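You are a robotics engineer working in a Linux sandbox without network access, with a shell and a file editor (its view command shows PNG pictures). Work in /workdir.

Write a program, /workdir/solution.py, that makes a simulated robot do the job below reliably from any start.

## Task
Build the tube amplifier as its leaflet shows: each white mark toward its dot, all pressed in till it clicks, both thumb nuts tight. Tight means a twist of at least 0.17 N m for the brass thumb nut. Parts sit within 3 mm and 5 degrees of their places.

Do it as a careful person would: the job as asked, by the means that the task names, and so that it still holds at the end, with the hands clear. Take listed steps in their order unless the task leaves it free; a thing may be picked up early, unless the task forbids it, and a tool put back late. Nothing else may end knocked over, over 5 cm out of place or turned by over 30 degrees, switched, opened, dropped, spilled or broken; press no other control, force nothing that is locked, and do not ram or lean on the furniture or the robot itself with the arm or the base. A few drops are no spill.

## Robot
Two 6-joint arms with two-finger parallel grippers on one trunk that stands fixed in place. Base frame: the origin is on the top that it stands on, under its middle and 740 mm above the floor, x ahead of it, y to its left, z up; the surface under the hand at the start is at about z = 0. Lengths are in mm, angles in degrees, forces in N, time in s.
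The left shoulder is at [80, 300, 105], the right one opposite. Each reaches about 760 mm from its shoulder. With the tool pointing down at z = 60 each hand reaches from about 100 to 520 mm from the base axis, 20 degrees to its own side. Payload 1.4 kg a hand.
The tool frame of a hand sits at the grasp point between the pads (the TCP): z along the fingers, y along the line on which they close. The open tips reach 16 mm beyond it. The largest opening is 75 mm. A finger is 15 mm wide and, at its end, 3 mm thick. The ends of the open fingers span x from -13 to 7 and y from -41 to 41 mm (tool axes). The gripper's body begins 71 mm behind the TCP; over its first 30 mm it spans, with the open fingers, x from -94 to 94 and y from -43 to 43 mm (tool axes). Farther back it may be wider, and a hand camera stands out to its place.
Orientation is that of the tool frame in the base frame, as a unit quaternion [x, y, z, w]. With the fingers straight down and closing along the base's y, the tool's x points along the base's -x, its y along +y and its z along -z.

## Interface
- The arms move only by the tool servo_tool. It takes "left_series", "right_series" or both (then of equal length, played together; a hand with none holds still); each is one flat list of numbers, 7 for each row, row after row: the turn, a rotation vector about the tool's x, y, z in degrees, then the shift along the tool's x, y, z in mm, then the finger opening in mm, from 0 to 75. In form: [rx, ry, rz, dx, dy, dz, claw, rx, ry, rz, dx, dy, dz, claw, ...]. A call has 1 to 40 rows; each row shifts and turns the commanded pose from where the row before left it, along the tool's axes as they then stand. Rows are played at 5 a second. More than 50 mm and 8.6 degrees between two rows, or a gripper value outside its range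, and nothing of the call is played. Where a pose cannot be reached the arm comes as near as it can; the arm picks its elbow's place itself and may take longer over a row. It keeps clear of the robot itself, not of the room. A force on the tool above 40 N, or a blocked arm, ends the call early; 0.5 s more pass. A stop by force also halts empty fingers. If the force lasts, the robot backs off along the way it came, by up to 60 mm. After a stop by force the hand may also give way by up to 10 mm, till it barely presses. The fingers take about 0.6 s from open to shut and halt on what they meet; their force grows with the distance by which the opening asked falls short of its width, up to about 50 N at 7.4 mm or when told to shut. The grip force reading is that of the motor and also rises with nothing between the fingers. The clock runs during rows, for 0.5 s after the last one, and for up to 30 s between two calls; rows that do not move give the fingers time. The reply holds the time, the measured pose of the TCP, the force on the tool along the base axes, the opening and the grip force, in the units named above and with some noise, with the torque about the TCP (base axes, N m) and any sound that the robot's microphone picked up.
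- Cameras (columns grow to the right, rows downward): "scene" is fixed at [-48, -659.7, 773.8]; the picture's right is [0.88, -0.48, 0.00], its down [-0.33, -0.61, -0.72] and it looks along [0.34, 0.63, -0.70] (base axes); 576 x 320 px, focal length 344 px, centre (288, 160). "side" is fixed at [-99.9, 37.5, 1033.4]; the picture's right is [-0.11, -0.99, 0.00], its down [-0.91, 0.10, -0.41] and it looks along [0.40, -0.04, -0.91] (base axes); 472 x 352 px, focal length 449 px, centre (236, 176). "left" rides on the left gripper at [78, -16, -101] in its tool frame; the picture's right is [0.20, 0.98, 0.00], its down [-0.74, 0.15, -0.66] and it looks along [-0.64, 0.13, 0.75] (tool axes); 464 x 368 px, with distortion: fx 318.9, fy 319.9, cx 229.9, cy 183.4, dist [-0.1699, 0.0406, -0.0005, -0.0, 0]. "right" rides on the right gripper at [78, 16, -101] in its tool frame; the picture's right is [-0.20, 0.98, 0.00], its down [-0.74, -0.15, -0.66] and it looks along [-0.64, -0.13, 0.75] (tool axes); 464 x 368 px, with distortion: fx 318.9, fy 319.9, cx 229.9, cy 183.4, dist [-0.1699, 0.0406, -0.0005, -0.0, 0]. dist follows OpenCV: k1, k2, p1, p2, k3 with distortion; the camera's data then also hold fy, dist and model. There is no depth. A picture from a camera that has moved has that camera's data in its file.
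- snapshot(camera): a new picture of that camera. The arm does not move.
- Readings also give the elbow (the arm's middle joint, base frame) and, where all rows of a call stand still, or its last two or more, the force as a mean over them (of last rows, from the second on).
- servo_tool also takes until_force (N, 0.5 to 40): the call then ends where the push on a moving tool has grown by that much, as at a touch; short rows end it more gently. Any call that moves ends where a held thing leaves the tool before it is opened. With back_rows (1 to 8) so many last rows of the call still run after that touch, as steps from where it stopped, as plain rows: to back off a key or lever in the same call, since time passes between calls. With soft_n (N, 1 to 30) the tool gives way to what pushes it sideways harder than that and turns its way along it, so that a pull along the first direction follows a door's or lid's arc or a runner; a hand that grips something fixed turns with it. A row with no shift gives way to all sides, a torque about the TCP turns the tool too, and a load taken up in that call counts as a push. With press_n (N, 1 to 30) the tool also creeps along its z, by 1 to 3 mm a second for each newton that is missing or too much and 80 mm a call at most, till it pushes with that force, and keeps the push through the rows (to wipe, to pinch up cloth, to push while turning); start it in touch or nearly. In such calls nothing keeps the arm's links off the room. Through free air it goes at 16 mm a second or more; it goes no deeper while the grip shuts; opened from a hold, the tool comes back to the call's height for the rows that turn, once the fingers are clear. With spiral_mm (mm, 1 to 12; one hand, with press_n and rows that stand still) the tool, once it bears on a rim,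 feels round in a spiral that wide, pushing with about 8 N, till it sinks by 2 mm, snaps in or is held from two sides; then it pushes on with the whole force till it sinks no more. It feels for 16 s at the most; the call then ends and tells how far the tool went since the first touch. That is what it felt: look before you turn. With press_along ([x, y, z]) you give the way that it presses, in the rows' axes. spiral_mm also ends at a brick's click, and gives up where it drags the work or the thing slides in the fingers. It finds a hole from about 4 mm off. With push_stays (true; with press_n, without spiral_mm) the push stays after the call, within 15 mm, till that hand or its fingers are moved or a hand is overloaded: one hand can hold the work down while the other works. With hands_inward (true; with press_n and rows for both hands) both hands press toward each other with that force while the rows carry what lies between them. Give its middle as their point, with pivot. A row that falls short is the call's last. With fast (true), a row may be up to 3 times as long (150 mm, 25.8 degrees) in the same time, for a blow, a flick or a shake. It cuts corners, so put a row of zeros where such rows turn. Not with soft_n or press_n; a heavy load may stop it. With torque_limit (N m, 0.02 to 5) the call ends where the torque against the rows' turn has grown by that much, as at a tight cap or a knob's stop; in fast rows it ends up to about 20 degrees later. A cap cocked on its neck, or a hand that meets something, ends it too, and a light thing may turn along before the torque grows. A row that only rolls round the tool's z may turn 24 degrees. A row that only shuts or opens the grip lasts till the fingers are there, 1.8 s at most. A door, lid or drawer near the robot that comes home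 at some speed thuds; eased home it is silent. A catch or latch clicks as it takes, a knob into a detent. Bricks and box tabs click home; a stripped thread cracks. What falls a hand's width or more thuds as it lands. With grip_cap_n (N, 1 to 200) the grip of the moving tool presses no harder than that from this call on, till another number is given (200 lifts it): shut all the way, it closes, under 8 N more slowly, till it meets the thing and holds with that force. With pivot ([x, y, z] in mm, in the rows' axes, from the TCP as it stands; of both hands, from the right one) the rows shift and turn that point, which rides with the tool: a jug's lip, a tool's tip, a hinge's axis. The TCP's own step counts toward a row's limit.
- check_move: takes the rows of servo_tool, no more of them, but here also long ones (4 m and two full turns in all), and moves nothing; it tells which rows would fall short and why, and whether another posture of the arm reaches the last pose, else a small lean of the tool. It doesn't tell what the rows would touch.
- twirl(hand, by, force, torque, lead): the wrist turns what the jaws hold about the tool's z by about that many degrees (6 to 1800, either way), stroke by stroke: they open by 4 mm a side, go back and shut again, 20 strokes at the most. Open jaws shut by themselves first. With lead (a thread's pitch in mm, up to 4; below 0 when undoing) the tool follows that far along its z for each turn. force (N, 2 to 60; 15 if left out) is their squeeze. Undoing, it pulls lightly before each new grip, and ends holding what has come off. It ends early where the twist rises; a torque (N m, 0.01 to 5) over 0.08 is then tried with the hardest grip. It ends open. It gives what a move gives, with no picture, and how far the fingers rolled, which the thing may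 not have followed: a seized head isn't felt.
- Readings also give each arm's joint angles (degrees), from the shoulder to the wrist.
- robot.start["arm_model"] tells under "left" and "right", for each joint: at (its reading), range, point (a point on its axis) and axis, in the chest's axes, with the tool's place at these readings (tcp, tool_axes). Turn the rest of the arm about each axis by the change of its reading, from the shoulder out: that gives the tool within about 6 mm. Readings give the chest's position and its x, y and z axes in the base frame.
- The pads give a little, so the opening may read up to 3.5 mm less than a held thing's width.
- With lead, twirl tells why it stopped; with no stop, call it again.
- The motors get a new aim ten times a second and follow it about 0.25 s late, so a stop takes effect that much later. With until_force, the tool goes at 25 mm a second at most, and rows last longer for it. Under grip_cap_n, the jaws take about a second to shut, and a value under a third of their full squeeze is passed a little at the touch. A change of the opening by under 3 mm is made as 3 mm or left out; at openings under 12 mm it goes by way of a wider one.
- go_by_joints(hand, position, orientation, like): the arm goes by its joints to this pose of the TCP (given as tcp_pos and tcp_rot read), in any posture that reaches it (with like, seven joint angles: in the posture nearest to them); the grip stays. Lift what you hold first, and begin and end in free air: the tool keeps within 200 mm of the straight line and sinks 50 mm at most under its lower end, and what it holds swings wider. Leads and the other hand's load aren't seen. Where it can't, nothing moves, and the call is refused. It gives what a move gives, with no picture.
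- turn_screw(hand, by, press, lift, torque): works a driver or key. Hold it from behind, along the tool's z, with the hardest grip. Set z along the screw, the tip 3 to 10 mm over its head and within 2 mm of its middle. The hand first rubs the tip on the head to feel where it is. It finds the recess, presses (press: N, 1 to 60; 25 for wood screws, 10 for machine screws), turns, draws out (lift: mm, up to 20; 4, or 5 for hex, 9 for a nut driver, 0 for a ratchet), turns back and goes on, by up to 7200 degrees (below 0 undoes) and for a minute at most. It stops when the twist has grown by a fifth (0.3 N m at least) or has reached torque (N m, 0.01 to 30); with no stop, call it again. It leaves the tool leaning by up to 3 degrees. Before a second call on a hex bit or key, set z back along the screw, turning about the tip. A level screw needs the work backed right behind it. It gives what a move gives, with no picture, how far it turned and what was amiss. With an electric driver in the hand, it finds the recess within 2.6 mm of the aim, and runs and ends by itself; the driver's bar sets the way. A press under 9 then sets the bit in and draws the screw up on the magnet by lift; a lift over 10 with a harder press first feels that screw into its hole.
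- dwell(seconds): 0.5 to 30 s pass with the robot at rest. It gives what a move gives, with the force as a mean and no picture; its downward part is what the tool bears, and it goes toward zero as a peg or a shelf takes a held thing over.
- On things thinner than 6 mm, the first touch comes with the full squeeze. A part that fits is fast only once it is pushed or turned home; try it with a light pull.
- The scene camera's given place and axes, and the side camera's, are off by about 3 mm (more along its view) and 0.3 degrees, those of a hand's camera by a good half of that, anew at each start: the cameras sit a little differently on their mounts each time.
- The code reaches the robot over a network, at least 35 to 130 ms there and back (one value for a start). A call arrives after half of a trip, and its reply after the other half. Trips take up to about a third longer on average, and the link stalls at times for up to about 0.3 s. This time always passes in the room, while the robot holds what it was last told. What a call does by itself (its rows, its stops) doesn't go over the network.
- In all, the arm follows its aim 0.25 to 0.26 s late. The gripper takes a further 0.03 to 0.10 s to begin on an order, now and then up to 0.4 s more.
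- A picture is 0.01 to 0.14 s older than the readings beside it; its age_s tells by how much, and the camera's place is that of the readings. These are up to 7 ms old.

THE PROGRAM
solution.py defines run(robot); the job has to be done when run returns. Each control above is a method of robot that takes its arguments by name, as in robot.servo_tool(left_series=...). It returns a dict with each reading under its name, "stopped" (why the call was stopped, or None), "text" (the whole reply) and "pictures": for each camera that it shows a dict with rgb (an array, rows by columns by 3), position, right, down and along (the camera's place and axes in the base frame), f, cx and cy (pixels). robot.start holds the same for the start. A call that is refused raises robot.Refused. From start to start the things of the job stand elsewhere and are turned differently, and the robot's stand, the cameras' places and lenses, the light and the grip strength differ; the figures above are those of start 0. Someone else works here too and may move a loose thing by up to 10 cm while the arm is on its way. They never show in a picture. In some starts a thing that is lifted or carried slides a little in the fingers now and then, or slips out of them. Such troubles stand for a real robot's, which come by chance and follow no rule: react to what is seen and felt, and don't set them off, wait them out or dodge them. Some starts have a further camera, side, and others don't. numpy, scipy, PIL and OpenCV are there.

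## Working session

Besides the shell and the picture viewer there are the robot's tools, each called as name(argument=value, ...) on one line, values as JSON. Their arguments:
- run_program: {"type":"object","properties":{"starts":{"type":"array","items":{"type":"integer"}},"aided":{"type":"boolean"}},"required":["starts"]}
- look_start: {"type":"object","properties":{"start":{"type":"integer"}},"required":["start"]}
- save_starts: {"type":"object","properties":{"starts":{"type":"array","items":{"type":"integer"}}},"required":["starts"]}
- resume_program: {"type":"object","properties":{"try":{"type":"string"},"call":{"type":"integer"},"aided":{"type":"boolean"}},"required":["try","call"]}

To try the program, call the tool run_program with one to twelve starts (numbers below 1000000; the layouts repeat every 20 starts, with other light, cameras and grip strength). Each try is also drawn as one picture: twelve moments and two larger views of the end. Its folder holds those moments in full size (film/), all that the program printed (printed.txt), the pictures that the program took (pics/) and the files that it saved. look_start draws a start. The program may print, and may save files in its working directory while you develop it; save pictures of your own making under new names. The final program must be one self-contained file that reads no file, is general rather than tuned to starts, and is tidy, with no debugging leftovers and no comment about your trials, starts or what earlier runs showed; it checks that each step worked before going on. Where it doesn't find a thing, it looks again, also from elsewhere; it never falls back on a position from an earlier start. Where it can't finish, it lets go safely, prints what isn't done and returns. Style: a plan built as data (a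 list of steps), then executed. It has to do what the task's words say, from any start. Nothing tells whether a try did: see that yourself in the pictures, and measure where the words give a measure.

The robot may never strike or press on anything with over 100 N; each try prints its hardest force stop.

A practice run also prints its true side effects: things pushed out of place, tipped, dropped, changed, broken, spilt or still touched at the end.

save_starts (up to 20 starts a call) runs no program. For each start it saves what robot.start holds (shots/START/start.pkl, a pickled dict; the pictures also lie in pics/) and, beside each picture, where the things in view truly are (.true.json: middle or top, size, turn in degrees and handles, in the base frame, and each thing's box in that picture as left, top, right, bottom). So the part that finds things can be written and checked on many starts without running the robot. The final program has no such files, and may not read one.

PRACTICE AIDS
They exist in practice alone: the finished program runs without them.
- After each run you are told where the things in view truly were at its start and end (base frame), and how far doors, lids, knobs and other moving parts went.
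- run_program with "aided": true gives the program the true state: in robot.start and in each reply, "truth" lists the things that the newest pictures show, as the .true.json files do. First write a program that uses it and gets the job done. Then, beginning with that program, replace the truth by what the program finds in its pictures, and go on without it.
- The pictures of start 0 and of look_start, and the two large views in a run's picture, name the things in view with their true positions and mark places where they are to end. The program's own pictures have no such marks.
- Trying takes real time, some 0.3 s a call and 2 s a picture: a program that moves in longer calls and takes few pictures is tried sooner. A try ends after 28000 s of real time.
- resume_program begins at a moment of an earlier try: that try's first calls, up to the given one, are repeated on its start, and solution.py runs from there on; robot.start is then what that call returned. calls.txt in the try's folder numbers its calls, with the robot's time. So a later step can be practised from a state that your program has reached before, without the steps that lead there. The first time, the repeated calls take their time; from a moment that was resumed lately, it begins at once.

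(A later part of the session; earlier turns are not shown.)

```bash
cd /workdir; cat src/f_space.py src/g_bench.py
```

```text
# ---------------------------------------------------------------- room to move

def grid(*spans, spacing=10.0):
    """The points of a box that is given by its spans."""
    ticks = [np.linspace(low, high, int(np.ceil((high - low) / spacing)) + 1) for low, high in spans]
    return np.stack(np.meshgrid(*ticks), -1).reshape(-1, len(spans))


@functools.lru_cache(maxsize=64)
def hand_points(arm, opening):
    """Points on the outside of a hand, in its tool frame."""
    points = [grid((-94, 7), (-50, 50), (-63, -63)), grid((-94, 7), (-43, 43), (-100, -100), spacing=20),
              grid((7, 64), (-25, 25), (-85, -85)), arm.lens[:3, 3] + grid(*[(-16, 16)] * 3)]
    for z in np.linspace(16, -62, 12):
        back = np.interp(z, [-62, 16], [-90, -3])
        thickness = np.interp(z, [-62, -40, -20, 0, 16], [35, 20, 12, 6, 3])
        points += [grid((back, 7), (y, y), (z, z), spacing=8)
                   for side in (-1, 1) for y in side * (opening / 2 + np.array([0, thickness]))]
    return np.vstack(points)


def hand_and_load(arm):
    """Points on a hand as it is now, and on what it holds."""
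    points = hand_points(arm, round(max(arm.opening, arm.claw)))
    return np.vstack([points, carry(arm.hold, arm.part.kind.hull())]) if arm.part else points


def block(pose, top, radius=0.0, half=(0.0, 0.0)):
    """An upright obstacle: a rectangle, grown by a radius, from the floor to its top."""
    return (*pose[:2, 3], *pose[:2, 0], *half, radius, top)


def clearance(points, blocks):
    """How near the points come to the blocks; below zero within one."""
    x, y, cosine, sine, half_x, half_y, radius, top = np.array(blocks).T[:, :, None]
    x, y = points[:, 0] - x, points[:, 1] - y
    aside = np.hypot(np.maximum(np.abs(x * cosine + y * sine) - half_x, 0),
                     np.maximum(np.abs(y * cosine - x * sine) - half_y, 0)) - radius
    above = points[:, 2] - top
    outside = np.hypot(np.maximum(aside, 0), np.maximum(above, 0))
    return float(np.where(outside > 0, outside, np.minimum(np.maximum(aside, above), above / 4)).min())


def within_reach(arm, places, yaw, lean, margins=(5.0,)):
    """At the first of the places that the arm reaches well, the pose that leans least; or None."""
    for margin, place, more in itertools.product(margins, places, np.arange(lean, 60, 3)):
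        pose = tool_pose(place, yaw, more)
        if arm.chain.reaches(pose, margin):
            return pose
    return None


def stations(arm, start, goal):
    """Poses by way of which a hand may get from start to goal."""
    found = []
    for pose, back, rise in itertools.product((start, goal), (0, 50, 110), (0, 35, 70, 110, 150)):
        place = pose[:3, 3] + UP * rise - turn(UP * yaw_of(pose))[:, 0] * back
        if (back or rise) and place[2] < 275:
            found.append(within_reach(arm, [place], yaw_of(pose), lean_of(pose)))
    for y, z in itertools.product(np.arange(-100, 301, 100) * arm.side, (170, 240)):
        place = np.array([250.0, y, z])
        found.append(within_reach(arm, [place], bearing(place - arm.base) / 2, 12))
    return [pose for pose in found if pose is not None]


def route(arm, goal, points, blocks):
    """The poses of a short way to the goal on which the points keep clear of the blocks."""
    start = arm.pose
    least = min(4.0, *(clearance(carry(pose, points), blocks) - 1.5 for pose in (start, goal)))
    nodes = [start, goal] + stations(arm, start, goal)
    places = np.array([carry(node, [(0, 0, 0), (80, 0, -100)]).ravel() for node in nodes])
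    costs = np.linalg.norm(places[:, None] - places, axis=2) + 15.0

    def hazard(first, second):
        total = 0.0
        for pose in between(first, second, 12.0, 5.0)[::-1]:
            carried = carry(pose, points)
            room = clearance(carried, blocks)
            far = np.linalg.norm(gap(start, pose)) > 25
            if room < least or far and not arm.chain.reaches(pose, 1.5):
                return np.inf
            total += 0.5 * max(0.0, 25.0 - room) ** 2 + 0.5 * max(0.0, 75.0 - carried[:, 2].min())
        return total

    checked = set()
    while True:
        lengths, previous = dijkstra(costs, indices=0, return_predecessors=True)
        if not np.isfinite(lengths[1]):
            raise Trouble("the %s hand finds no free way" % arm.name)
        way = [1]
        while way[0]:
            way.insert(0, previous[way[0]])
        legs = [leg for leg in zip(way, way[1:]) if leg not in checked]
        if not legs:
            return [nodes[index] for index in way[1:]]
        for first, second in legs:
            costs[first, second] += hazard(nodes[first], nodes[second])
        checked.update(legs)


# ---------------------------------------------------------------- what is on the bench

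# Places in the chassis' frame (y to the arm's own side), yaws and leans of calibrating looks.
CALIBRATING_LOOKS = [((-95, 20, 110), 0, 10), ((-55, 10, 105), -50, 14), ((-30, 20, 110), 20, 20),
                     ((-115, 100, 90), -30, 4), ((-125, 200, 130), -45, 10),
                     ((-60, 245, 110), -65, 18)]
# Places in the chassis' frame at which the arms look for parts.
SURVEY_SPOTS = [(-30, 340), (-50, 260), (-140, 220), (-150, 40)]
# The heights on which a part that has been moved may stand.
LEVELS = (0.0, MAT_Z, RACK_Z)


class Bench:
    """The arms, and what is known of the chassis and the parts."""

    def __init__(self, robot):
        self.link = Link(robot)
        self.arms = {hand: Arm(self.link, hand) for hand in HANDS}
        self.chassis, self.parts = None, []
        # The parts as they were first seen in their racks, and those that have since gone astray.
        self.racked, self.missed = [], []
        self.doubted = False

    def on_chassis(self, x, y, z=0.0):
        return self.chassis @ upright((x, y, z))

    def from_chassis(self, place):
        return carry(inverse(self.chassis), place)

    def standing(self, *ignored):
        held = [arm.part for arm in self.arms.values()]
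        return [part for part in self.parts if part not in ignored and part not in held]

    def loose(self, kind):
        return [part for part in self.parts if part.kind is kind and not part.fitted]

    def beneath(self, pose):
        return [part for part in self.standing()
                if np.linalg.norm((part.place - pose[:3, 3])[:2]) < 12]

    def lacking(self, kind):
        return KIT[kind] - sum(part.kind is kind for part in self.parts)

    def things(self, *ignored):
        """The chassis, the stand behind it and the parts, as obstacles."""
        spot = self.on_chassis
        blocks = [block(spot(-2, 0), DECK_Z + 4, half=(97, 173)),
                  block(spot(400, 0), 500, half=(210, 2000))]
        for places, radius, top in ((SOCKETS, SOCKET_R, SOCKET_Z), (COLLARS, COLLAR_R, COLLAR_Z),
                                    (SHAFTS, SHAFT_R, SHAFT_Z), (POSTS, POST_R, POST_Z),
                                    (POSTS, STUD_R, STUD_Z)):
            blocks += [block(spot(*place), DECK_Z + top, radius) for place in places]
        return blocks + [part.block for part in self.standing(*ignored)]

    def racks(self):
        holes = self.from_chassis(np.reshape([part.place for part in self.racked], (-1, 3)))
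        sides = [holes[holes[:, 1] * side > 0, :2] for side in (-1, 1)]
        return [block(self.on_chassis(*(side.min(0) + side.max(0)) / 2), RACK_Z,
                      half=np.ptp(side, axis=0) / 2 + 31) for side in sides if len(side)]

    def blocks(self, *ignored):
        """All that a hand has to keep clear of on its way, also the parts not found yet."""
        floor = max([MAT_Z] + [kind.stands + kind.height + 5 for kind in filter(self.lacking, KINDS)])
        return self.things(*ignored) + self.racks() + [block(np.eye(4), floor, half=(2000, 2000))]

    def pillars(self, *ignored):
        """All that may hide something."""
        solids = [((0, y), 92, 0, DECK_Z - 2) for y in (-78, -26, 26, 78)]
        solids += [((x, y), 30, 0, DECK_Z - 2) for x in (-64, 60) for y in (-140, 140)]
        solids += [(post, POST_R - 1, DECK_Z, DECK_Z + POST_Z) for post in POSTS]
        return ([(*self.on_chassis(*place)[:2, 3], *size) for place, *size in solids]
                + [part.pillar for part in self.standing(*ignored)])

    def travel(self, arm, goal, *ignored):
        """Takes a hand, with what it holds, to a pose by a free way."""
        if goal is None:
            raise Trouble("a place is out of the %s arm's reach" % arm.name)
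        arm.move(*route(arm, goal, hand_and_load(arm), self.blocks(*ignored)), rest=1)
        if arm.lag > 15:
            say('NOTE astray', arm.name, gap(arm.reading, arm.aim), arm.read('contact_force'))
            if np.linalg.norm(arm.read("contact_force")) > 14:
                raise Stopped("something is in the %s hand's way" % arm.name)
            arm.aim = arm.reading
            arm.move(goal, rest=1)

    def draw_back(self, arm, rise):
        """Lifts a hand, leaning it more where it has to, or by less where it can't."""
        pose = arm.pose
        places = [pose[:3, 3] + UP * rise * share for share in (1.0, 0.7, 0.4, 0.2)]
        up = within_reach(arm, places, yaw_of(pose), lean_of(pose), (5.0, 2.0))
        if up is not None:
            arm.move(up, step=8, rest=1)

    def park(self, arm):
        if not arm.parked and self.chassis is not None:
            self.travel(arm, within_reach(arm, [arm.rest], 0, 12))

    def give_room(self, arm):
        for other in self.arms.values():
            if other is not arm:
                self.park(other)

    def arm_at(self, place):
        return self.arms["left" if self.from_chassis(place)[1] > 0 else "right"]

    def outlook(self, arm, point, heading, distance):
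        """A free pose from which the camera sees a point, from about this heading and distance."""
        blocks, points, choices = self.blocks(), hand_points(arm, arm.OPEN), []
        for aside, lean, further, lower in itertools.product(
                range(-90, 91, 15), range(0, 33, 8), (-30, 0, 30, 60, 100), (-8, 0, 7)):
            sight = turn([0, lower - 25, 0]) @ [0, 0.08 * arm.side, 1] * (distance + further)
            pose = tool_pose((0, 0, 0), heading + aside, lean)
            pose = shifted(pose, point - carry(pose, arm.lens[:3, 3] + sight))
            cost = abs(aside) + abs(further) / 2 + lean / 2 + 3 * abs(lower)
            choices.append((cost, len(choices), pose))
        return next((pose for _, _, pose in sorted(choices) if arm.chain.reaches(pose, 4.0)
                     and clearance(carry(pose, points), blocks) > 18), None)

    def looks(self, arm, points, aside=0.0):
        """Views of those points that an arm can find a place to look at."""
        self.give_room(arm)
        for point in points:
            pose = self.outlook(arm, point, yaw_of(self.chassis) + aside, 250)
            if pose is not None:
                arm.claw = arm.OPEN
                self.travel(arm, pose)
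                yield arm.look()

    def first_sight(self, arm):
        """Looks round from high up till the chassis shows."""
        for y, yaw in ((50, -10), (150, -25), (-40, 0), (220, 0), (100, 15)):
            pose = within_reach(arm, [(245, arm.side * y, 220)], arm.side * yaw, 12)
            if pose is not None:
                arm.move(pose, rest=1)
                view = arm.look()
                fit = find_chassis(view)
                if fit:
                    return view, inverse(view.pose) @ fit.pose
        raise Trouble("the chassis is not to be seen")

    def calibrate(self):
        """Finds the chassis, and learns from it how each arm's readings err."""
        for arm in self.arms.values():
            if self.chassis is None:
                way = (within_reach(arm, [place], 0, lean)
                       for place, lean in ((arm.pose[:3, 3] + (-25, 0, 50), 8), (arm.rest, 12)))
                arm.move(*(pose for pose in way if pose is not None))
            self.park(arm)
        sightings = []
        for arm in self.arms.values():
            sightings.append(self.first_sight(arm))
            for (x, y, z), yaw, lean in CALIBRATING_LOOKS:
                self.chassis, _ = calibrate(self.arms, sightings)
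                pose = within_reach(arm, [self.on_chassis(x, arm.side * y, z)[:3, 3]],
                                    yaw_of(self.chassis) + arm.side * yaw, lean)
                if pose is None:
                    continue
                self.travel(arm, pose)
                view = arm.look()
                fit = find_chassis(view) or track_chassis(view, self.chassis, 3.0)
                if fit:
                    sightings.append((view, inverse(view.pose) @ fit.pose))
            self.park(arm)
        self.chassis, agreeing = calibrate(self.arms, sightings)
        say(self.chassis[:3, 3], yaw_of(self.chassis), agreeing, *[a.chain.errors for a in self.arms.values()])
        if min(map(agreeing.count, HANDS)) < 4:
            raise Trouble("the views of the chassis do not agree")

    def follow_chassis(self):
        """Looks for the chassis anew, and takes it and all that is fitted to be where it shows."""
        for arm in self.arms.values():
            for view in self.looks(arm, [self.on_chassis(-30, 20 * arm.side)[:3, 3]]):
                fit = track_chassis(view, self.chassis, 2.0, self.pillars()) or find_chassis(view)
                if fit:
                    moved = upright([*fit.pose[:2, 3], DECK_Z], yaw_of(fit.pose))
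                    say('NOTE chassis', gap(self.chassis, moved))
                    for part in self.parts:
                        if part.fitted:
                            part.pose = moved @ inverse(self.chassis) @ part.pose
                    self.chassis = moved
                    return

    def is_free(self, part):
        """Whether a part could stand here, given all else that is known."""
        return clearance(part.place[None] + UP * 12, self.things(part)) > 0.6 * part.kind.radius

    def take_stock(self, views, kind, levels, near=None):
        """Adds the parts of a kind that are lacking, as far as these views show them."""
        found, reach = [], 240 if near is None else 130
        for level in levels:
            seen = []
            for view in views:
                centre = view.at_height(view.centre * [1, 0.65], level) if near is None else near
                seen += filter(self.is_free,
                               search(view, kind, np.r_[centre[:2], level], reach, self.pillars()))
            for part in apart(seen):
                merit = sum(other.merit - 0.45 for other in seen if
                            np.linalg.norm(other.place - part.place) < (7 if len(levels) == 1 else 4))
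                found.append(replace(part, merit=merit - 0.1 * (level != kind.stands)))
        self.parts += [part for part in apart(found) if part.merit > 0.2][:self.lacking(kind)]

    def survey(self, asides=(0, -35, 30)):
        """Looks over the mat, from one side after the other, while any part is lacking."""
        for aside in asides:
            if not any(map(self.lacking, KINDS)):
                break
            views = []
            for arm in self.arms.values():
                spots = [self.on_chassis(x, arm.side * y, -30)[:3, 3] for x, y in SURVEY_SPOTS]
                views += self.looks(arm, spots, arm.side * aside)
            for kind in filter(self.lacking, KINDS):
                self.take_stock(views, kind, {kind.stands, *LEVELS} if aside else [kind.stands])
            say('NOTE survey', aside, [kind.name for kind in filter(self.lacking, KINDS)])
        self.racked = self.racked or [replace(part) for part in self.parts if part.kind.racked]

    def miss(self, part):
        """Notes that a part is not where it was."""
        self.parts.remove(part)
        self.missed.append(part)

    def gather(self):
        """Looks for the parts that have gone astray: round where they were, then everywhere."""
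        while self.missed:
            part, views = self.missed[-1], []
            for shift, aside in (((0, 0), 25), ((-50, 0), -25), ((30, 60), 0), ((30, -60), 0)):
                if self.lacking(part.kind):
                    point = np.r_[part.place[:2] + shift, RACK_Z]
                    views += self.looks(self.arm_at(part.place), [point], aside)
                    if len(views) > 1:
                        self.take_stock(views, part.kind, {part.kind.stands, *LEVELS}, part.place)
            say('NOTE gathered', part.kind.name, part.place, self.lacking(part.kind), self.parts[-1].place)
            self.missed.pop()
            if not self.missed:
                self.survey()
```

```bash
cd /workdir; cat src/h_hands.py
```

```text
# ---------------------------------------------------------------- taking and fitting parts

# The point between the pads through which a held part's axis runs, and the finger tips' low edge.
PAD, TIP = np.array([1.0, 0.0, 8.0]), np.array([7.0, 0.0, 16.0])
# Shifts (toward the rear, to the left) and turns with which a part that does not go in is tried.
TRIES = [(0, 0, 0), (0, 0, 0), (1.5, 0, 0), (-1.5, 0, 0), (0, 1.3, 2), (0, -1.3, -2), (3, 0, 2),
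         (-3, 0, -2), (1.8, 1.5, -3), (-1.8, -1.5, 3), (1.8, -1.5, 0), (-1.8, 1.5, 0)]
# The forces in N with which a part is pressed till it clicks.
FORCES = (14, 18, 22, 26, 30, 34, 38)
# Places on the mat, in the chassis' frame, where a part may be set down for a new grasp.
STAGES = [(-150, 0), (-150, 45), (-150, -45),
          *((x, y) for x in (-90, -150) for y in (230, -230, 300, -300))]


@dataclass(frozen=True)
class Slot:
    """Where a part belongs, in the chassis' frame."""
    kind: Kind
    place: tuple
    seat: float                     # the height of the part when it is home
    rim: float                      # how much higher it stands when it is caught on the rim
    over: float = 0.0               # how much higher still it has to come in
    clicks: bool = True

    def __str__(self):
        side = "left " if self.place[1] > 0 else "right " if self.place[1] < 0 else "middle "
        return side * (KIT[self.kind] > 1) + self.kind.name


@dataclass
class Way:
    """How a part is to be carried: the hand's pose in the part's frame, and where the part ends."""
    cost: float
    arm: Arm = None
    part: Part = None
    grasp: np.ndarray = None
    goal: np.ndarray = None


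def grasp_of(kind, yaw, lean):
    """A hand's pose in the frame of the part that it holds."""
    return tool_pose(UP * kind.grip, yaw, lean) @ frame(-PAD)


def squared_up(kind, hold):
    """A part's pose in the hand once the pads have centred it."""
    axis = hold[:3, 2] * [1, 0, 1]
    rotation = turn(np.degrees(np.cross(hold[:3, 2], axis / np.linalg.norm(axis)))) @ hold[:3, :3]
    if kind.square:
        rotation = rotation @ turn(UP * ((bearing(rotation[1]) + 45) % 90 - 45))
    middle = carry(hold, UP * kind.grip) * [1, 0, 1]
    return frame(middle - rotation[:, 2] * kind.grip, rotation)


def fit_held(view, kind, hold, pillars=()):
    """A held part as the picture has it, near the pose that it had in the hand."""
    pose, across = view.tool @ hold, view.tool[:3, 1]
    axes = np.array([np.cross(across, pose[:3, 2]), across, pose[:3, 2]])
    swing = np.radians(np.cross(np.eye(3), pose[:3, 2] * kind.grip)).T
    spread = np.array([1.2, 2.0, 1.2, 0.5, 1.2, 1.0 if kind.square else 3.0])
    whiten = np.block([[axes, axes @ swing], [np.zeros((3, 3)), axes]]) / spread[:, None]
    depth = np.r_[unit(pose[:3, 3] - view.eye), 0, 0, 0] / (0.025 * kind.height)
    return fit_part(view, kind.lifted, pose, np.vstack([whiten, depth]), pillars)


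def slid_holds(view, kind, hold, count=5):
    """The likeliest poses in the hand of a part that has slid and swung between the pads."""
    shape = kind.lifted.body(carry(inverse(view.tool @ hold), view.eye), 4.0)
    slides = grid((-15, 15), (0, 0), (-15, 24), spacing=1.0)
    middle, found = frame(carry(hold, UP * kind.grip)), []
    unlikely = 0.02 * np.abs(slides @ hold[:3, :2]).sum(1) + 0.002 * np.abs(slides @ hold[:3, 2])
    for swing in range(-30, 31, 3):
        swung = nudged(middle, np.array([0, 0, 0, 0, swing, 0])) @ inverse(middle) @ hold
        points, onward = (carry(view.tool, carry(swung, shape[:, :3] + step * shape[:, 3:]) + slides[:, None])
                          for step in (0, 0.5))
        doubts = unlikely + 0.003 * abs(swing)
        scores = matches(view, points, onward) - doubts
        best = scores.argmax()
        found.append((scores[best], shifted(swung, slides[best]), doubts[best]))
    return [entry[1:] for entry in sorted(found, key=lambda entry: -entry[0])[:count]]


class Hands(Bench):
    """Takes parts and sets them down."""

    def __init__(self, robot, slots):
        super().__init__(robot)
        self.slots = slots
        # The grasp that was last attempted, and the poses at which a hand has had trouble.
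        self.attempted, self.shunned = np.eye(4), []

    def part_in(self, slot):
        return next((part for part in self.beneath(self.on_chassis(*slot.place))
                     if part.kind is slot.kind and part.fitted), None)

    def parts_for(self, slot):
        """The loose parts, from the one that has the slot's rank from right to left on."""
        rank = sum(other.kind is slot.kind and other.place[1] < slot.place[1]
                   and not self.part_in(other) for other in self.slots)
        parts = sorted(self.loose(slot.kind), key=lambda part: self.from_chassis(part.place)[1])
        if self.lacking(slot.kind):
            raise Trouble("a %s is not to be found" % slot.kind.name)
        return sorted(parts, key=lambda part: abs(parts.index(part) - rank))

    def awkwardness(self, arm, pose, opening, rise, blocks):
        """How awkward it is for a hand to be at this pose, and to come and go from above."""
        if (self.from_chassis(pose[:3, 3])[1] * arm.side < -90 or not arm.chain.reaches(pose, 4.0)
                or not arm.chain.reaches(shifted(pose, UP * rise))):
            return np.inf
        room = clearance(carry(pose, hand_points(arm, opening)), blocks)
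        shun = sum(np.exp(-np.sum((gap(pose, other) / np.repeat([50, 15], 3)) ** 2))
                   for other in self.shunned)
        return np.inf if room < 3 else 0.25 * max(0.0, 12.0 - room) ** 2 + 4 * shun

    def strain(self, arm, pose, point):
        """How far the wrist is wound by pressing down at a point."""
        joints = arm.chain.joints_for(pose)
        wound = arm.chain.wound(joints, point - pose[:3, 3], -35.0 * UP)
        return np.linalg.norm(wound[3:]) if arm.chain.margin(joints + wound) > 1 else np.inf

    def choose_grasp(self, arm, part, home, rise, least_lean=6):
        """The easiest way for an arm to bring a part to a pose, coming in from rise above it."""
        kind, blocks = part.kind, self.things(part, *self.beneath(home)) + self.racks()
        spin = 0.0 if kind.marked else yaw_of(self.chassis) - yaw_of(part.pose)
        start, best = upright(part.place, yaw_of(part.pose) + spin), Way(np.inf)
        yaws = np.array((-90, 0, 90) if kind.square else range(-90, 91, 10))
        asides = ((yaws / 40) ** 2 + bool(kind.stripe) * (yaws / 30) ** 4) / 2
        for lean in range(least_lean, 46, 4):
            takes, gives = asides.copy(), asides.copy()
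            for i, yaw in enumerate(yaws):
                grasp = grasp_of(kind, yaw, lean)
                takes[i] += self.awkwardness(arm, start @ grasp, kind.width + 16, 35, blocks)
                gives[i] += self.awkwardness(arm, home @ grasp, kind.width + 16, rise, blocks)
                if np.isfinite(gives[i]):
                    gives[i] += self.strain(arm, home @ grasp, home[:3, 3])
            for (i, take), (j, give) in itertools.product(enumerate(takes), enumerate(gives)):
                if (i == j or not kind.marked) and take + give < best.cost:
                    best = Way(take + give, arm, part, grasp_of(kind, yaws[i] + spin, lean),
                               home @ upright((0, 0, 0), yaws[j] - yaws[i] - spin))
        return best

    def best_way(self, part, *goal):
        ways = (self.choose_grasp(arm, part, *goal) for arm in self.arms.values())
        return min(ways, key=lambda way: way.cost)

    def stages(self, part):
        """The free poses at which a part can be set down."""
        if part.kind.racked:
            places = [other.place for other in self.racked if other.kind is part.kind]
        else:
            places = [self.on_chassis(x, y, MAT_Z - DECK_Z)[:3, 3] for x, y in STAGES]
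        others = self.things(part)
        places = [place for place in places
                  if clearance(place[None] + UP * 5, others) > part.kind.radius + 8]
        askew = wrap(yaw_of(part.pose) - yaw_of(self.chassis))
        return [upright(place, yaw_of(self.chassis) + share * askew)
                for share in ((0, 0.5) if part.kind.marked else (0,)) for place in places]

    def restage(self, part, *goal):
        """Moves a part to a place from which a hand can bring it to its goal."""
        for stage in self.stages(part):
            way, pose = self.best_way(part, stage, 30), part.pose
            if way.arm:
                part.pose = way.goal
                onward, part.pose = self.best_way(part, *goal), pose
                if onward.arm:
                    self.pick(way)
                    self.set_down(way.arm, way.goal)
                    return
        raise Trouble("there is no way to hold the %s" % part.kind.name)

    def fetch(self, slot, rise, least_lean=6):
        """Takes a part for a slot, by way of another place if no grasp gets it there at once."""
        goal, parts = (self.on_chassis(*slot.place, slot.seat), rise, least_lean), self.parts_for(slot)
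        way = next((way for way in (self.best_way(part, *goal) for part in parts) if way.arm), None)
        if way is None:
            self.restage(parts[0], *goal)
            way = self.best_way(parts[0], *goal)
        self.pick(way)
        return way

    def sight_part(self, view, part, reach):
        """Brings a standing part's pose up to date, if it shows within reach of its place."""
        pillars = self.pillars(part)
        found = (search(view, part.kind, part.place, reach, pillars, 4)
                 or search(view, part.kind.plain, part.place, min(6, reach), pillars, 4))
        for seen in found[:1]:
            spin = 0.0 if seen.turned else yaw_of(part.pose) - yaw_of(seen.pose)
            part.pose = upright(seen.place, yaw_of(seen.pose) + spin)
            part.turned |= seen.turned
            say('  seen', view.n, round(seen.merit, 2))
        return bool(found)

    def check_neighbours(self, view, part):
        """Makes sure that the loose parts that show round this one are where they were."""
        for other in self.standing(part):
            pillars = self.pillars(other)
            if (not other.fitted and other.kind is not BAR
                    and np.linalg.norm(other.place - part.place) < 130
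                    and share_in_view(view, other, pillars) >= 0.8
                    and not search(view, other.kind.plain, other.place, 6, pillars, 4)):
                self.miss(other)
                raise Trouble("a %s is not where it was" % other.kind.name)

    def pick(self, way):
        """Takes a standing part and lifts it clear."""
        arm, part = way.arm, way.part
        if arm is None:
            raise Trouble("there is no way to hold a part")
        kind, planned = part.kind, part.pose
        lowest = min(LEVELS, key=lambda level: abs(level - planned[2, 3])) - 2.0

        def over(rise):
            pose = shifted(part.pose, UP * (rise + max(0.0, lowest - part.place[2])))
            return pose @ way.grasp @ frame((0, -arm.middle, 0))

        say(kind.name, arm.name, round(way.cost, 1), 'yaw', round(yaw_of(part.pose @ way.grasp)), round(yaw_of(way.goal @ way.grasp)), 'lean', round(lean_of(way.grasp)), part.place)
        self.give_room(arm)
        arm.claw, high = min(arm.OPEN, kind.width + 24), over(kind.height - kind.grip + 25)
        places = [high[:3, 3] - turn(UP * yaw_of(high))[:, 0] * back for back in (30, 15, 0)]
        before = within_reach(arm, places, yaw_of(high), lean_of(high), (5.0, 2.5))
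        self.attempted = over(0)
        self.travel(arm, over(35) if before is None else before)
        for rise, reach in ((20, 15), (0, 6)):
            view = arm.look()
            if not self.sight_part(view, part, reach):
                self.miss(part)
                raise Trouble("the %s is not where it was" % kind.name)
            if rise:
                self.check_neighbours(view, part)
            if abs(gap(planned, part.pose)[5]) > 15 or kind.marked and not (part.turned or rise):
                raise Trouble("the %s's mark is not where it was taken to be" % kind.name)
            arm.move(over(rise), step=10, rest=1)
        arm.settle(over(0), 1.2, 3)
        say('  at', gap(planned, part.pose), gap(over(0), arm.pose))
        if np.linalg.norm(gap(arm.pose, over(0))[:3]) > 5:
            raise Trouble("the hand does not get to the %s" % kind.name)
        arm.fingers(0, 4)
        if abs(arm.opening - kind.width) > 3:
            raise Trouble("the fingers missed the %s" % kind.name)
        arm.part, arm.hold = part, squared_up(kind, inverse(arm.pose) @ part.pose)
        arm.taken = shifted(arm.hold, [0, arm.middle, 0])
        arm.nudge(UP * (kind.depth + 21), step=6)
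        self.sight_held(arm, arm.look())
        arm.middle += 0.6 * (carry(arm.hold, UP * kind.grip)[1] - arm.middle)
        shortfall = part.place[2] + kind.depth + 8 - (arm.pose @ arm.hold)[2, 3]
        if shortfall > 0:
            arm.nudge(UP * shortfall, step=6)
        save_state(self, 'picked')

    def sight_held(self, arm, view):
        """Brings the pose of the part in the hand up to date."""
        kind = arm.part.kind
        if abs(arm.opening - kind.width) > 3:
            raise Trouble("the %s is lost" % kind.name)
        seen = fit_held(view, kind, arm.taken)
        if seen.merit < 0.7:
            needed = seen.merit + 0.15
            for hold, doubt in slid_holds(view, kind, arm.taken):
                other = fit_held(view, kind, hold)
                if other.merit - doubt > needed:
                    seen, needed = other, other.merit - doubt
                    say('  SLID', gap(arm.taken, inverse(view.tool) @ other.pose))
                    arm.taken = inverse(view.tool) @ other.pose
        say('  held', view.n, round(seen.merit, 2), gap(arm.taken, inverse(view.tool) @ seen.pose))
        if seen.merit > 0.5:
            arm.hold = inverse(view.tool) @ seen.pose

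    def lower(self, arm, home, weight=1.0):
        """Lets the held part down in small steps, keeping it over its home, till it bears.

        The hand's aim is then left by weight below where the hand is.
        """
        asked = rise = gap(home, arm.pose @ arm.hold)[2]
        while rise - asked < 4.0 and asked > -1.0:
            miss = gap(arm.pose, shifted(home, UP * rise) @ inverse(arm.hold))
            arm.nudge(0.6 * miss - [0, 0, 2.5, 0, 0, 0], step=2.0)
            asked, rise = asked - 2.5, gap(home, arm.pose @ arm.hold)[2]
            say('  down', round(asked, 1), gap(home, arm.pose @ arm.hold), arm.read('contact_force'))
        arm.nudge(UP * max(0.0, rise - asked - weight))
        return rise

    def let_go(self, arm, pose):
        """Leaves the held part at a pose and draws back."""
        part = arm.part
        arm.fingers(part.kind.width + 14, 3)
        part.pose, arm.part, arm.hold = pose, None, None
        self.draw_back(arm, part.kind.height - part.kind.grip + 20)

    def set_down(self, arm, pose):
        """Stands the held part on a free place, or in a hole of its rack."""
        def hand_at(rise):
            return shifted(pose, UP * rise) @ inverse(arm.hold)

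        kind = arm.part.kind
        depth = kind.depth
        self.travel(arm, hand_at(depth + 20))
        self.sight_held(arm, arm.look())
        for x, y, _ in TRIES[1:]:
            arm.move(shifted(hand_at(depth + 6), (x, y, 0)), step=6)
            arm.settle(shifted(hand_at(depth + 6), (x, y, 0)), 1.2, 3)
            if self.lower(arm, shifted(pose, (x, y, -5))) < 10 or not kind.racked:
                self.let_go(arm, pose)
                return
        raise Trouble("the %s can't be set down" % kind.name)


class Fitter(Hands):
    """Fits the parts that are plugged or pushed on."""

    def sight_chassis(self, view):
        """How the chassis appears displaced in this view; None where it does not show."""
        covered = [socket for socket in SOCKETS + COLLARS if self.beneath(self.on_chassis(*socket))]
        arm = self.arms[view.hand]
        held = [Part(arm.part.kind, view.tool @ arm.hold).pillar] if arm.part else []
        fit = track_chassis(view, self.chassis, 1.0, self.pillars() + held, covered)
        say('  chassis', view.n, fit and (fit.count, round(fit.support, 2), gap(self.chassis, fit.pose)))
        return fit and fit.pose @ inverse(self.chassis)

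    def confirm_chassis(self, arm):
        """How the chassis appears displaced when it is seen from the front."""
        places = [self.on_chassis(-95, 30 * arm.side, z)[:3, 3] for z in (130, 150, 170)]
        poses = (within_reach(arm, [place], yaw_of(self.chassis), 10) for place in places)
        self.travel(arm, next((pose for pose in poses if pose is not None and clearance(
            carry(pose, hand_and_load(arm)), self.blocks()) > 10), None))
        seen = self.sight_chassis(arm.look())
        say('NOTE confirmed chassis', seen is not None)
        if seen is None:
            self.doubted = True
            raise Trouble("the chassis is not where it was")
        return seen

    def insert(self, arm, slot, home):
        """Steers the held part into its slot, till it rests there. Tells where its home truly is."""
        def hand_at(rise):
            return shifted(target, UP * rise) @ inverse(arm.hold)

        def approach():
            high = hand_at(start + 22)
            self.travel(arm, high if arm.chain.reaches(high) else hand_at(start + 10))

        seen, target, start = None, home, slot.rim + slot.over
        approach()
        others = self.things(*self.beneath(home))
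        for x, y, yaw in TRIES:
            for rise, within in ((start + 7, 2.5), (start + 4, 1.0)):
                view = arm.look()
                self.sight_held(arm, view)
                now = self.sight_chassis(view)
                if now is None and seen is None:
                    now = self.confirm_chassis(arm)
                    approach()
                seen = seen if now is None else now
                target = nudged(seen @ home, np.array([x, y, 0, 0, 0, yaw]))
                points = carry(hand_at(0), hand_points(arm, slot.kind.width))
                if not arm.chain.reaches(hand_at(0), 0.5) or clearance(points, others) < -1:
                    raise Trouble("the %s does not sit right in the fingers" % slot.kind.name)
                arm.settle(hand_at(rise), within)
            self.lower(arm, target)
            if self.press(arm, target, (6, 10)) < 8 or self.link.heard("snap"):
                return target
            start = slot.rim
            arm.move(hand_at(start + 6), step=5)
        raise Trouble("the %s does not go in" % slot)

    def press(self, arm, home, forces):
        """Presses straight down, ever harder till a click. Tells how far above home the part is."""
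        rest, lever = arm.aim, home[:3, 3] - arm.pose[:3, 3]
        last, rise = 0, gap(home, arm.pose @ arm.hold)[2]

        def push(pushes, pause=0):
            arm.play([arm.chain.loaded(rest, lever, -UP * newtons) for newtons in pushes], pause)

        for force in forces:
            if self.link.heard("snap") or rise < -9:
                break
            try:
                push(np.arange(last + 2, force + 1, 2), 1)
            except Stopped as stop:
                say('  STOP', stop)
                return gap(home, arm.pose @ arm.hold)[2]
            sunk = rise - gap(home, arm.pose @ arm.hold)[2]
            rest, last, rise = shifted(rest, -UP * sunk), force, rise - sunk
            say('  press', force, gap(home, arm.pose @ arm.hold), arm.read('contact_force'), self.link.sounds)
        rest = shifted(rest, UP * 0.08 * last)
        push(np.linspace(last, 0, 5)[1:])
        return rise

    def sight_seat(self, arm, part):
        """How far above its home a fitted part shows; None where it does not."""
        view = arm.look()
        seen = self.sight_chassis(view)
        home = part.pose if seen is None else seen @ part.pose
        fits = (fit_part(view, part.kind, shifted(home, UP * rise), [1, 1, 2, 1, 1, 3],
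                         self.pillars(part)) for rise in (0, 4, 8, 12))
        best = max(fits, key=lambda fit: fit.merit)
        say('  home', view.n, round(best.merit, 2), gap(home, best.pose))
        return gap(home, best.pose)[2] if best.merit > 0.5 else None

    def push_home(self, arm, part, forces):
        """Presses on a fitted part's top with the finger tips, for where it slides in their grip."""
        top, opening = carry(part.pose, UP * part.kind.height), round(0.4 * part.kind.width)
        others, choices = self.things(part, *self.beneath(part.pose)), []
        for yaw, lean in itertools.product(range(-60, 61, 15), range(6, 46, 6)):
            pose = tool_pose(top, yaw_of(self.chassis) + yaw, lean) @ frame(-TIP - (0, arm.middle, 0))
            cost = self.awkwardness(arm, pose, opening, 30, others) + (yaw / 40) ** 2
            if np.isfinite(cost):
                choices.append((cost + self.strain(arm, pose, top), len(choices), pose))
        if not choices:
            raise Trouble("no hand gets on top of the %s" % part.kind.name)
        pose = min(choices)[2]
        self.travel(arm, shifted(pose, UP * 30))
        seen = self.sight_chassis(arm.look())
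        home, arm.hold = part.pose if seen is None else seen @ part.pose, inverse(pose) @ part.pose
        arm.fingers(opening)
        arm.settle(shifted(home, UP * 18) @ inverse(arm.hold))
        self.lower(arm, home)
        self.press(arm, home, forces)
        arm.hold = None
        self.draw_back(arm, 25)
        arm.fingers(part.kind.width + 14)

    def fit(self, slot):
        """Brings a part into its slot, and sees to it that it is all the way home."""
        forces = FORCES if slot.clicks else FORCES[:3]
        if not self.part_in(slot):
            way = self.fetch(slot, slot.rim + slot.over + 12)
            self.link.sounds.clear()
            self.press(way.arm, self.insert(way.arm, slot, way.goal), forces)
            say('RESULT', slot, self.link.sounds)
            way.part.fitted = True
            self.let_go(way.arm, way.goal)
        part = self.part_in(slot)
        arm = min(self.arms.values(), key=lambda arm: np.linalg.norm(arm.pose[:3, 3] - part.place))
        for pushes in range(3):
            if self.link.heard("snap"):
                return
            rise = self.sight_seat(arm, part)
            if rise is not None and rise < 2.2 and (pushes == 2 or not slot.clicks):
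                return
            if pushes < 2:
                say('NOTE push home', slot, rise)
                self.push_home(arm, part, (6, 10, *forces))
        raise Trouble("the %s is not home" % slot)
```

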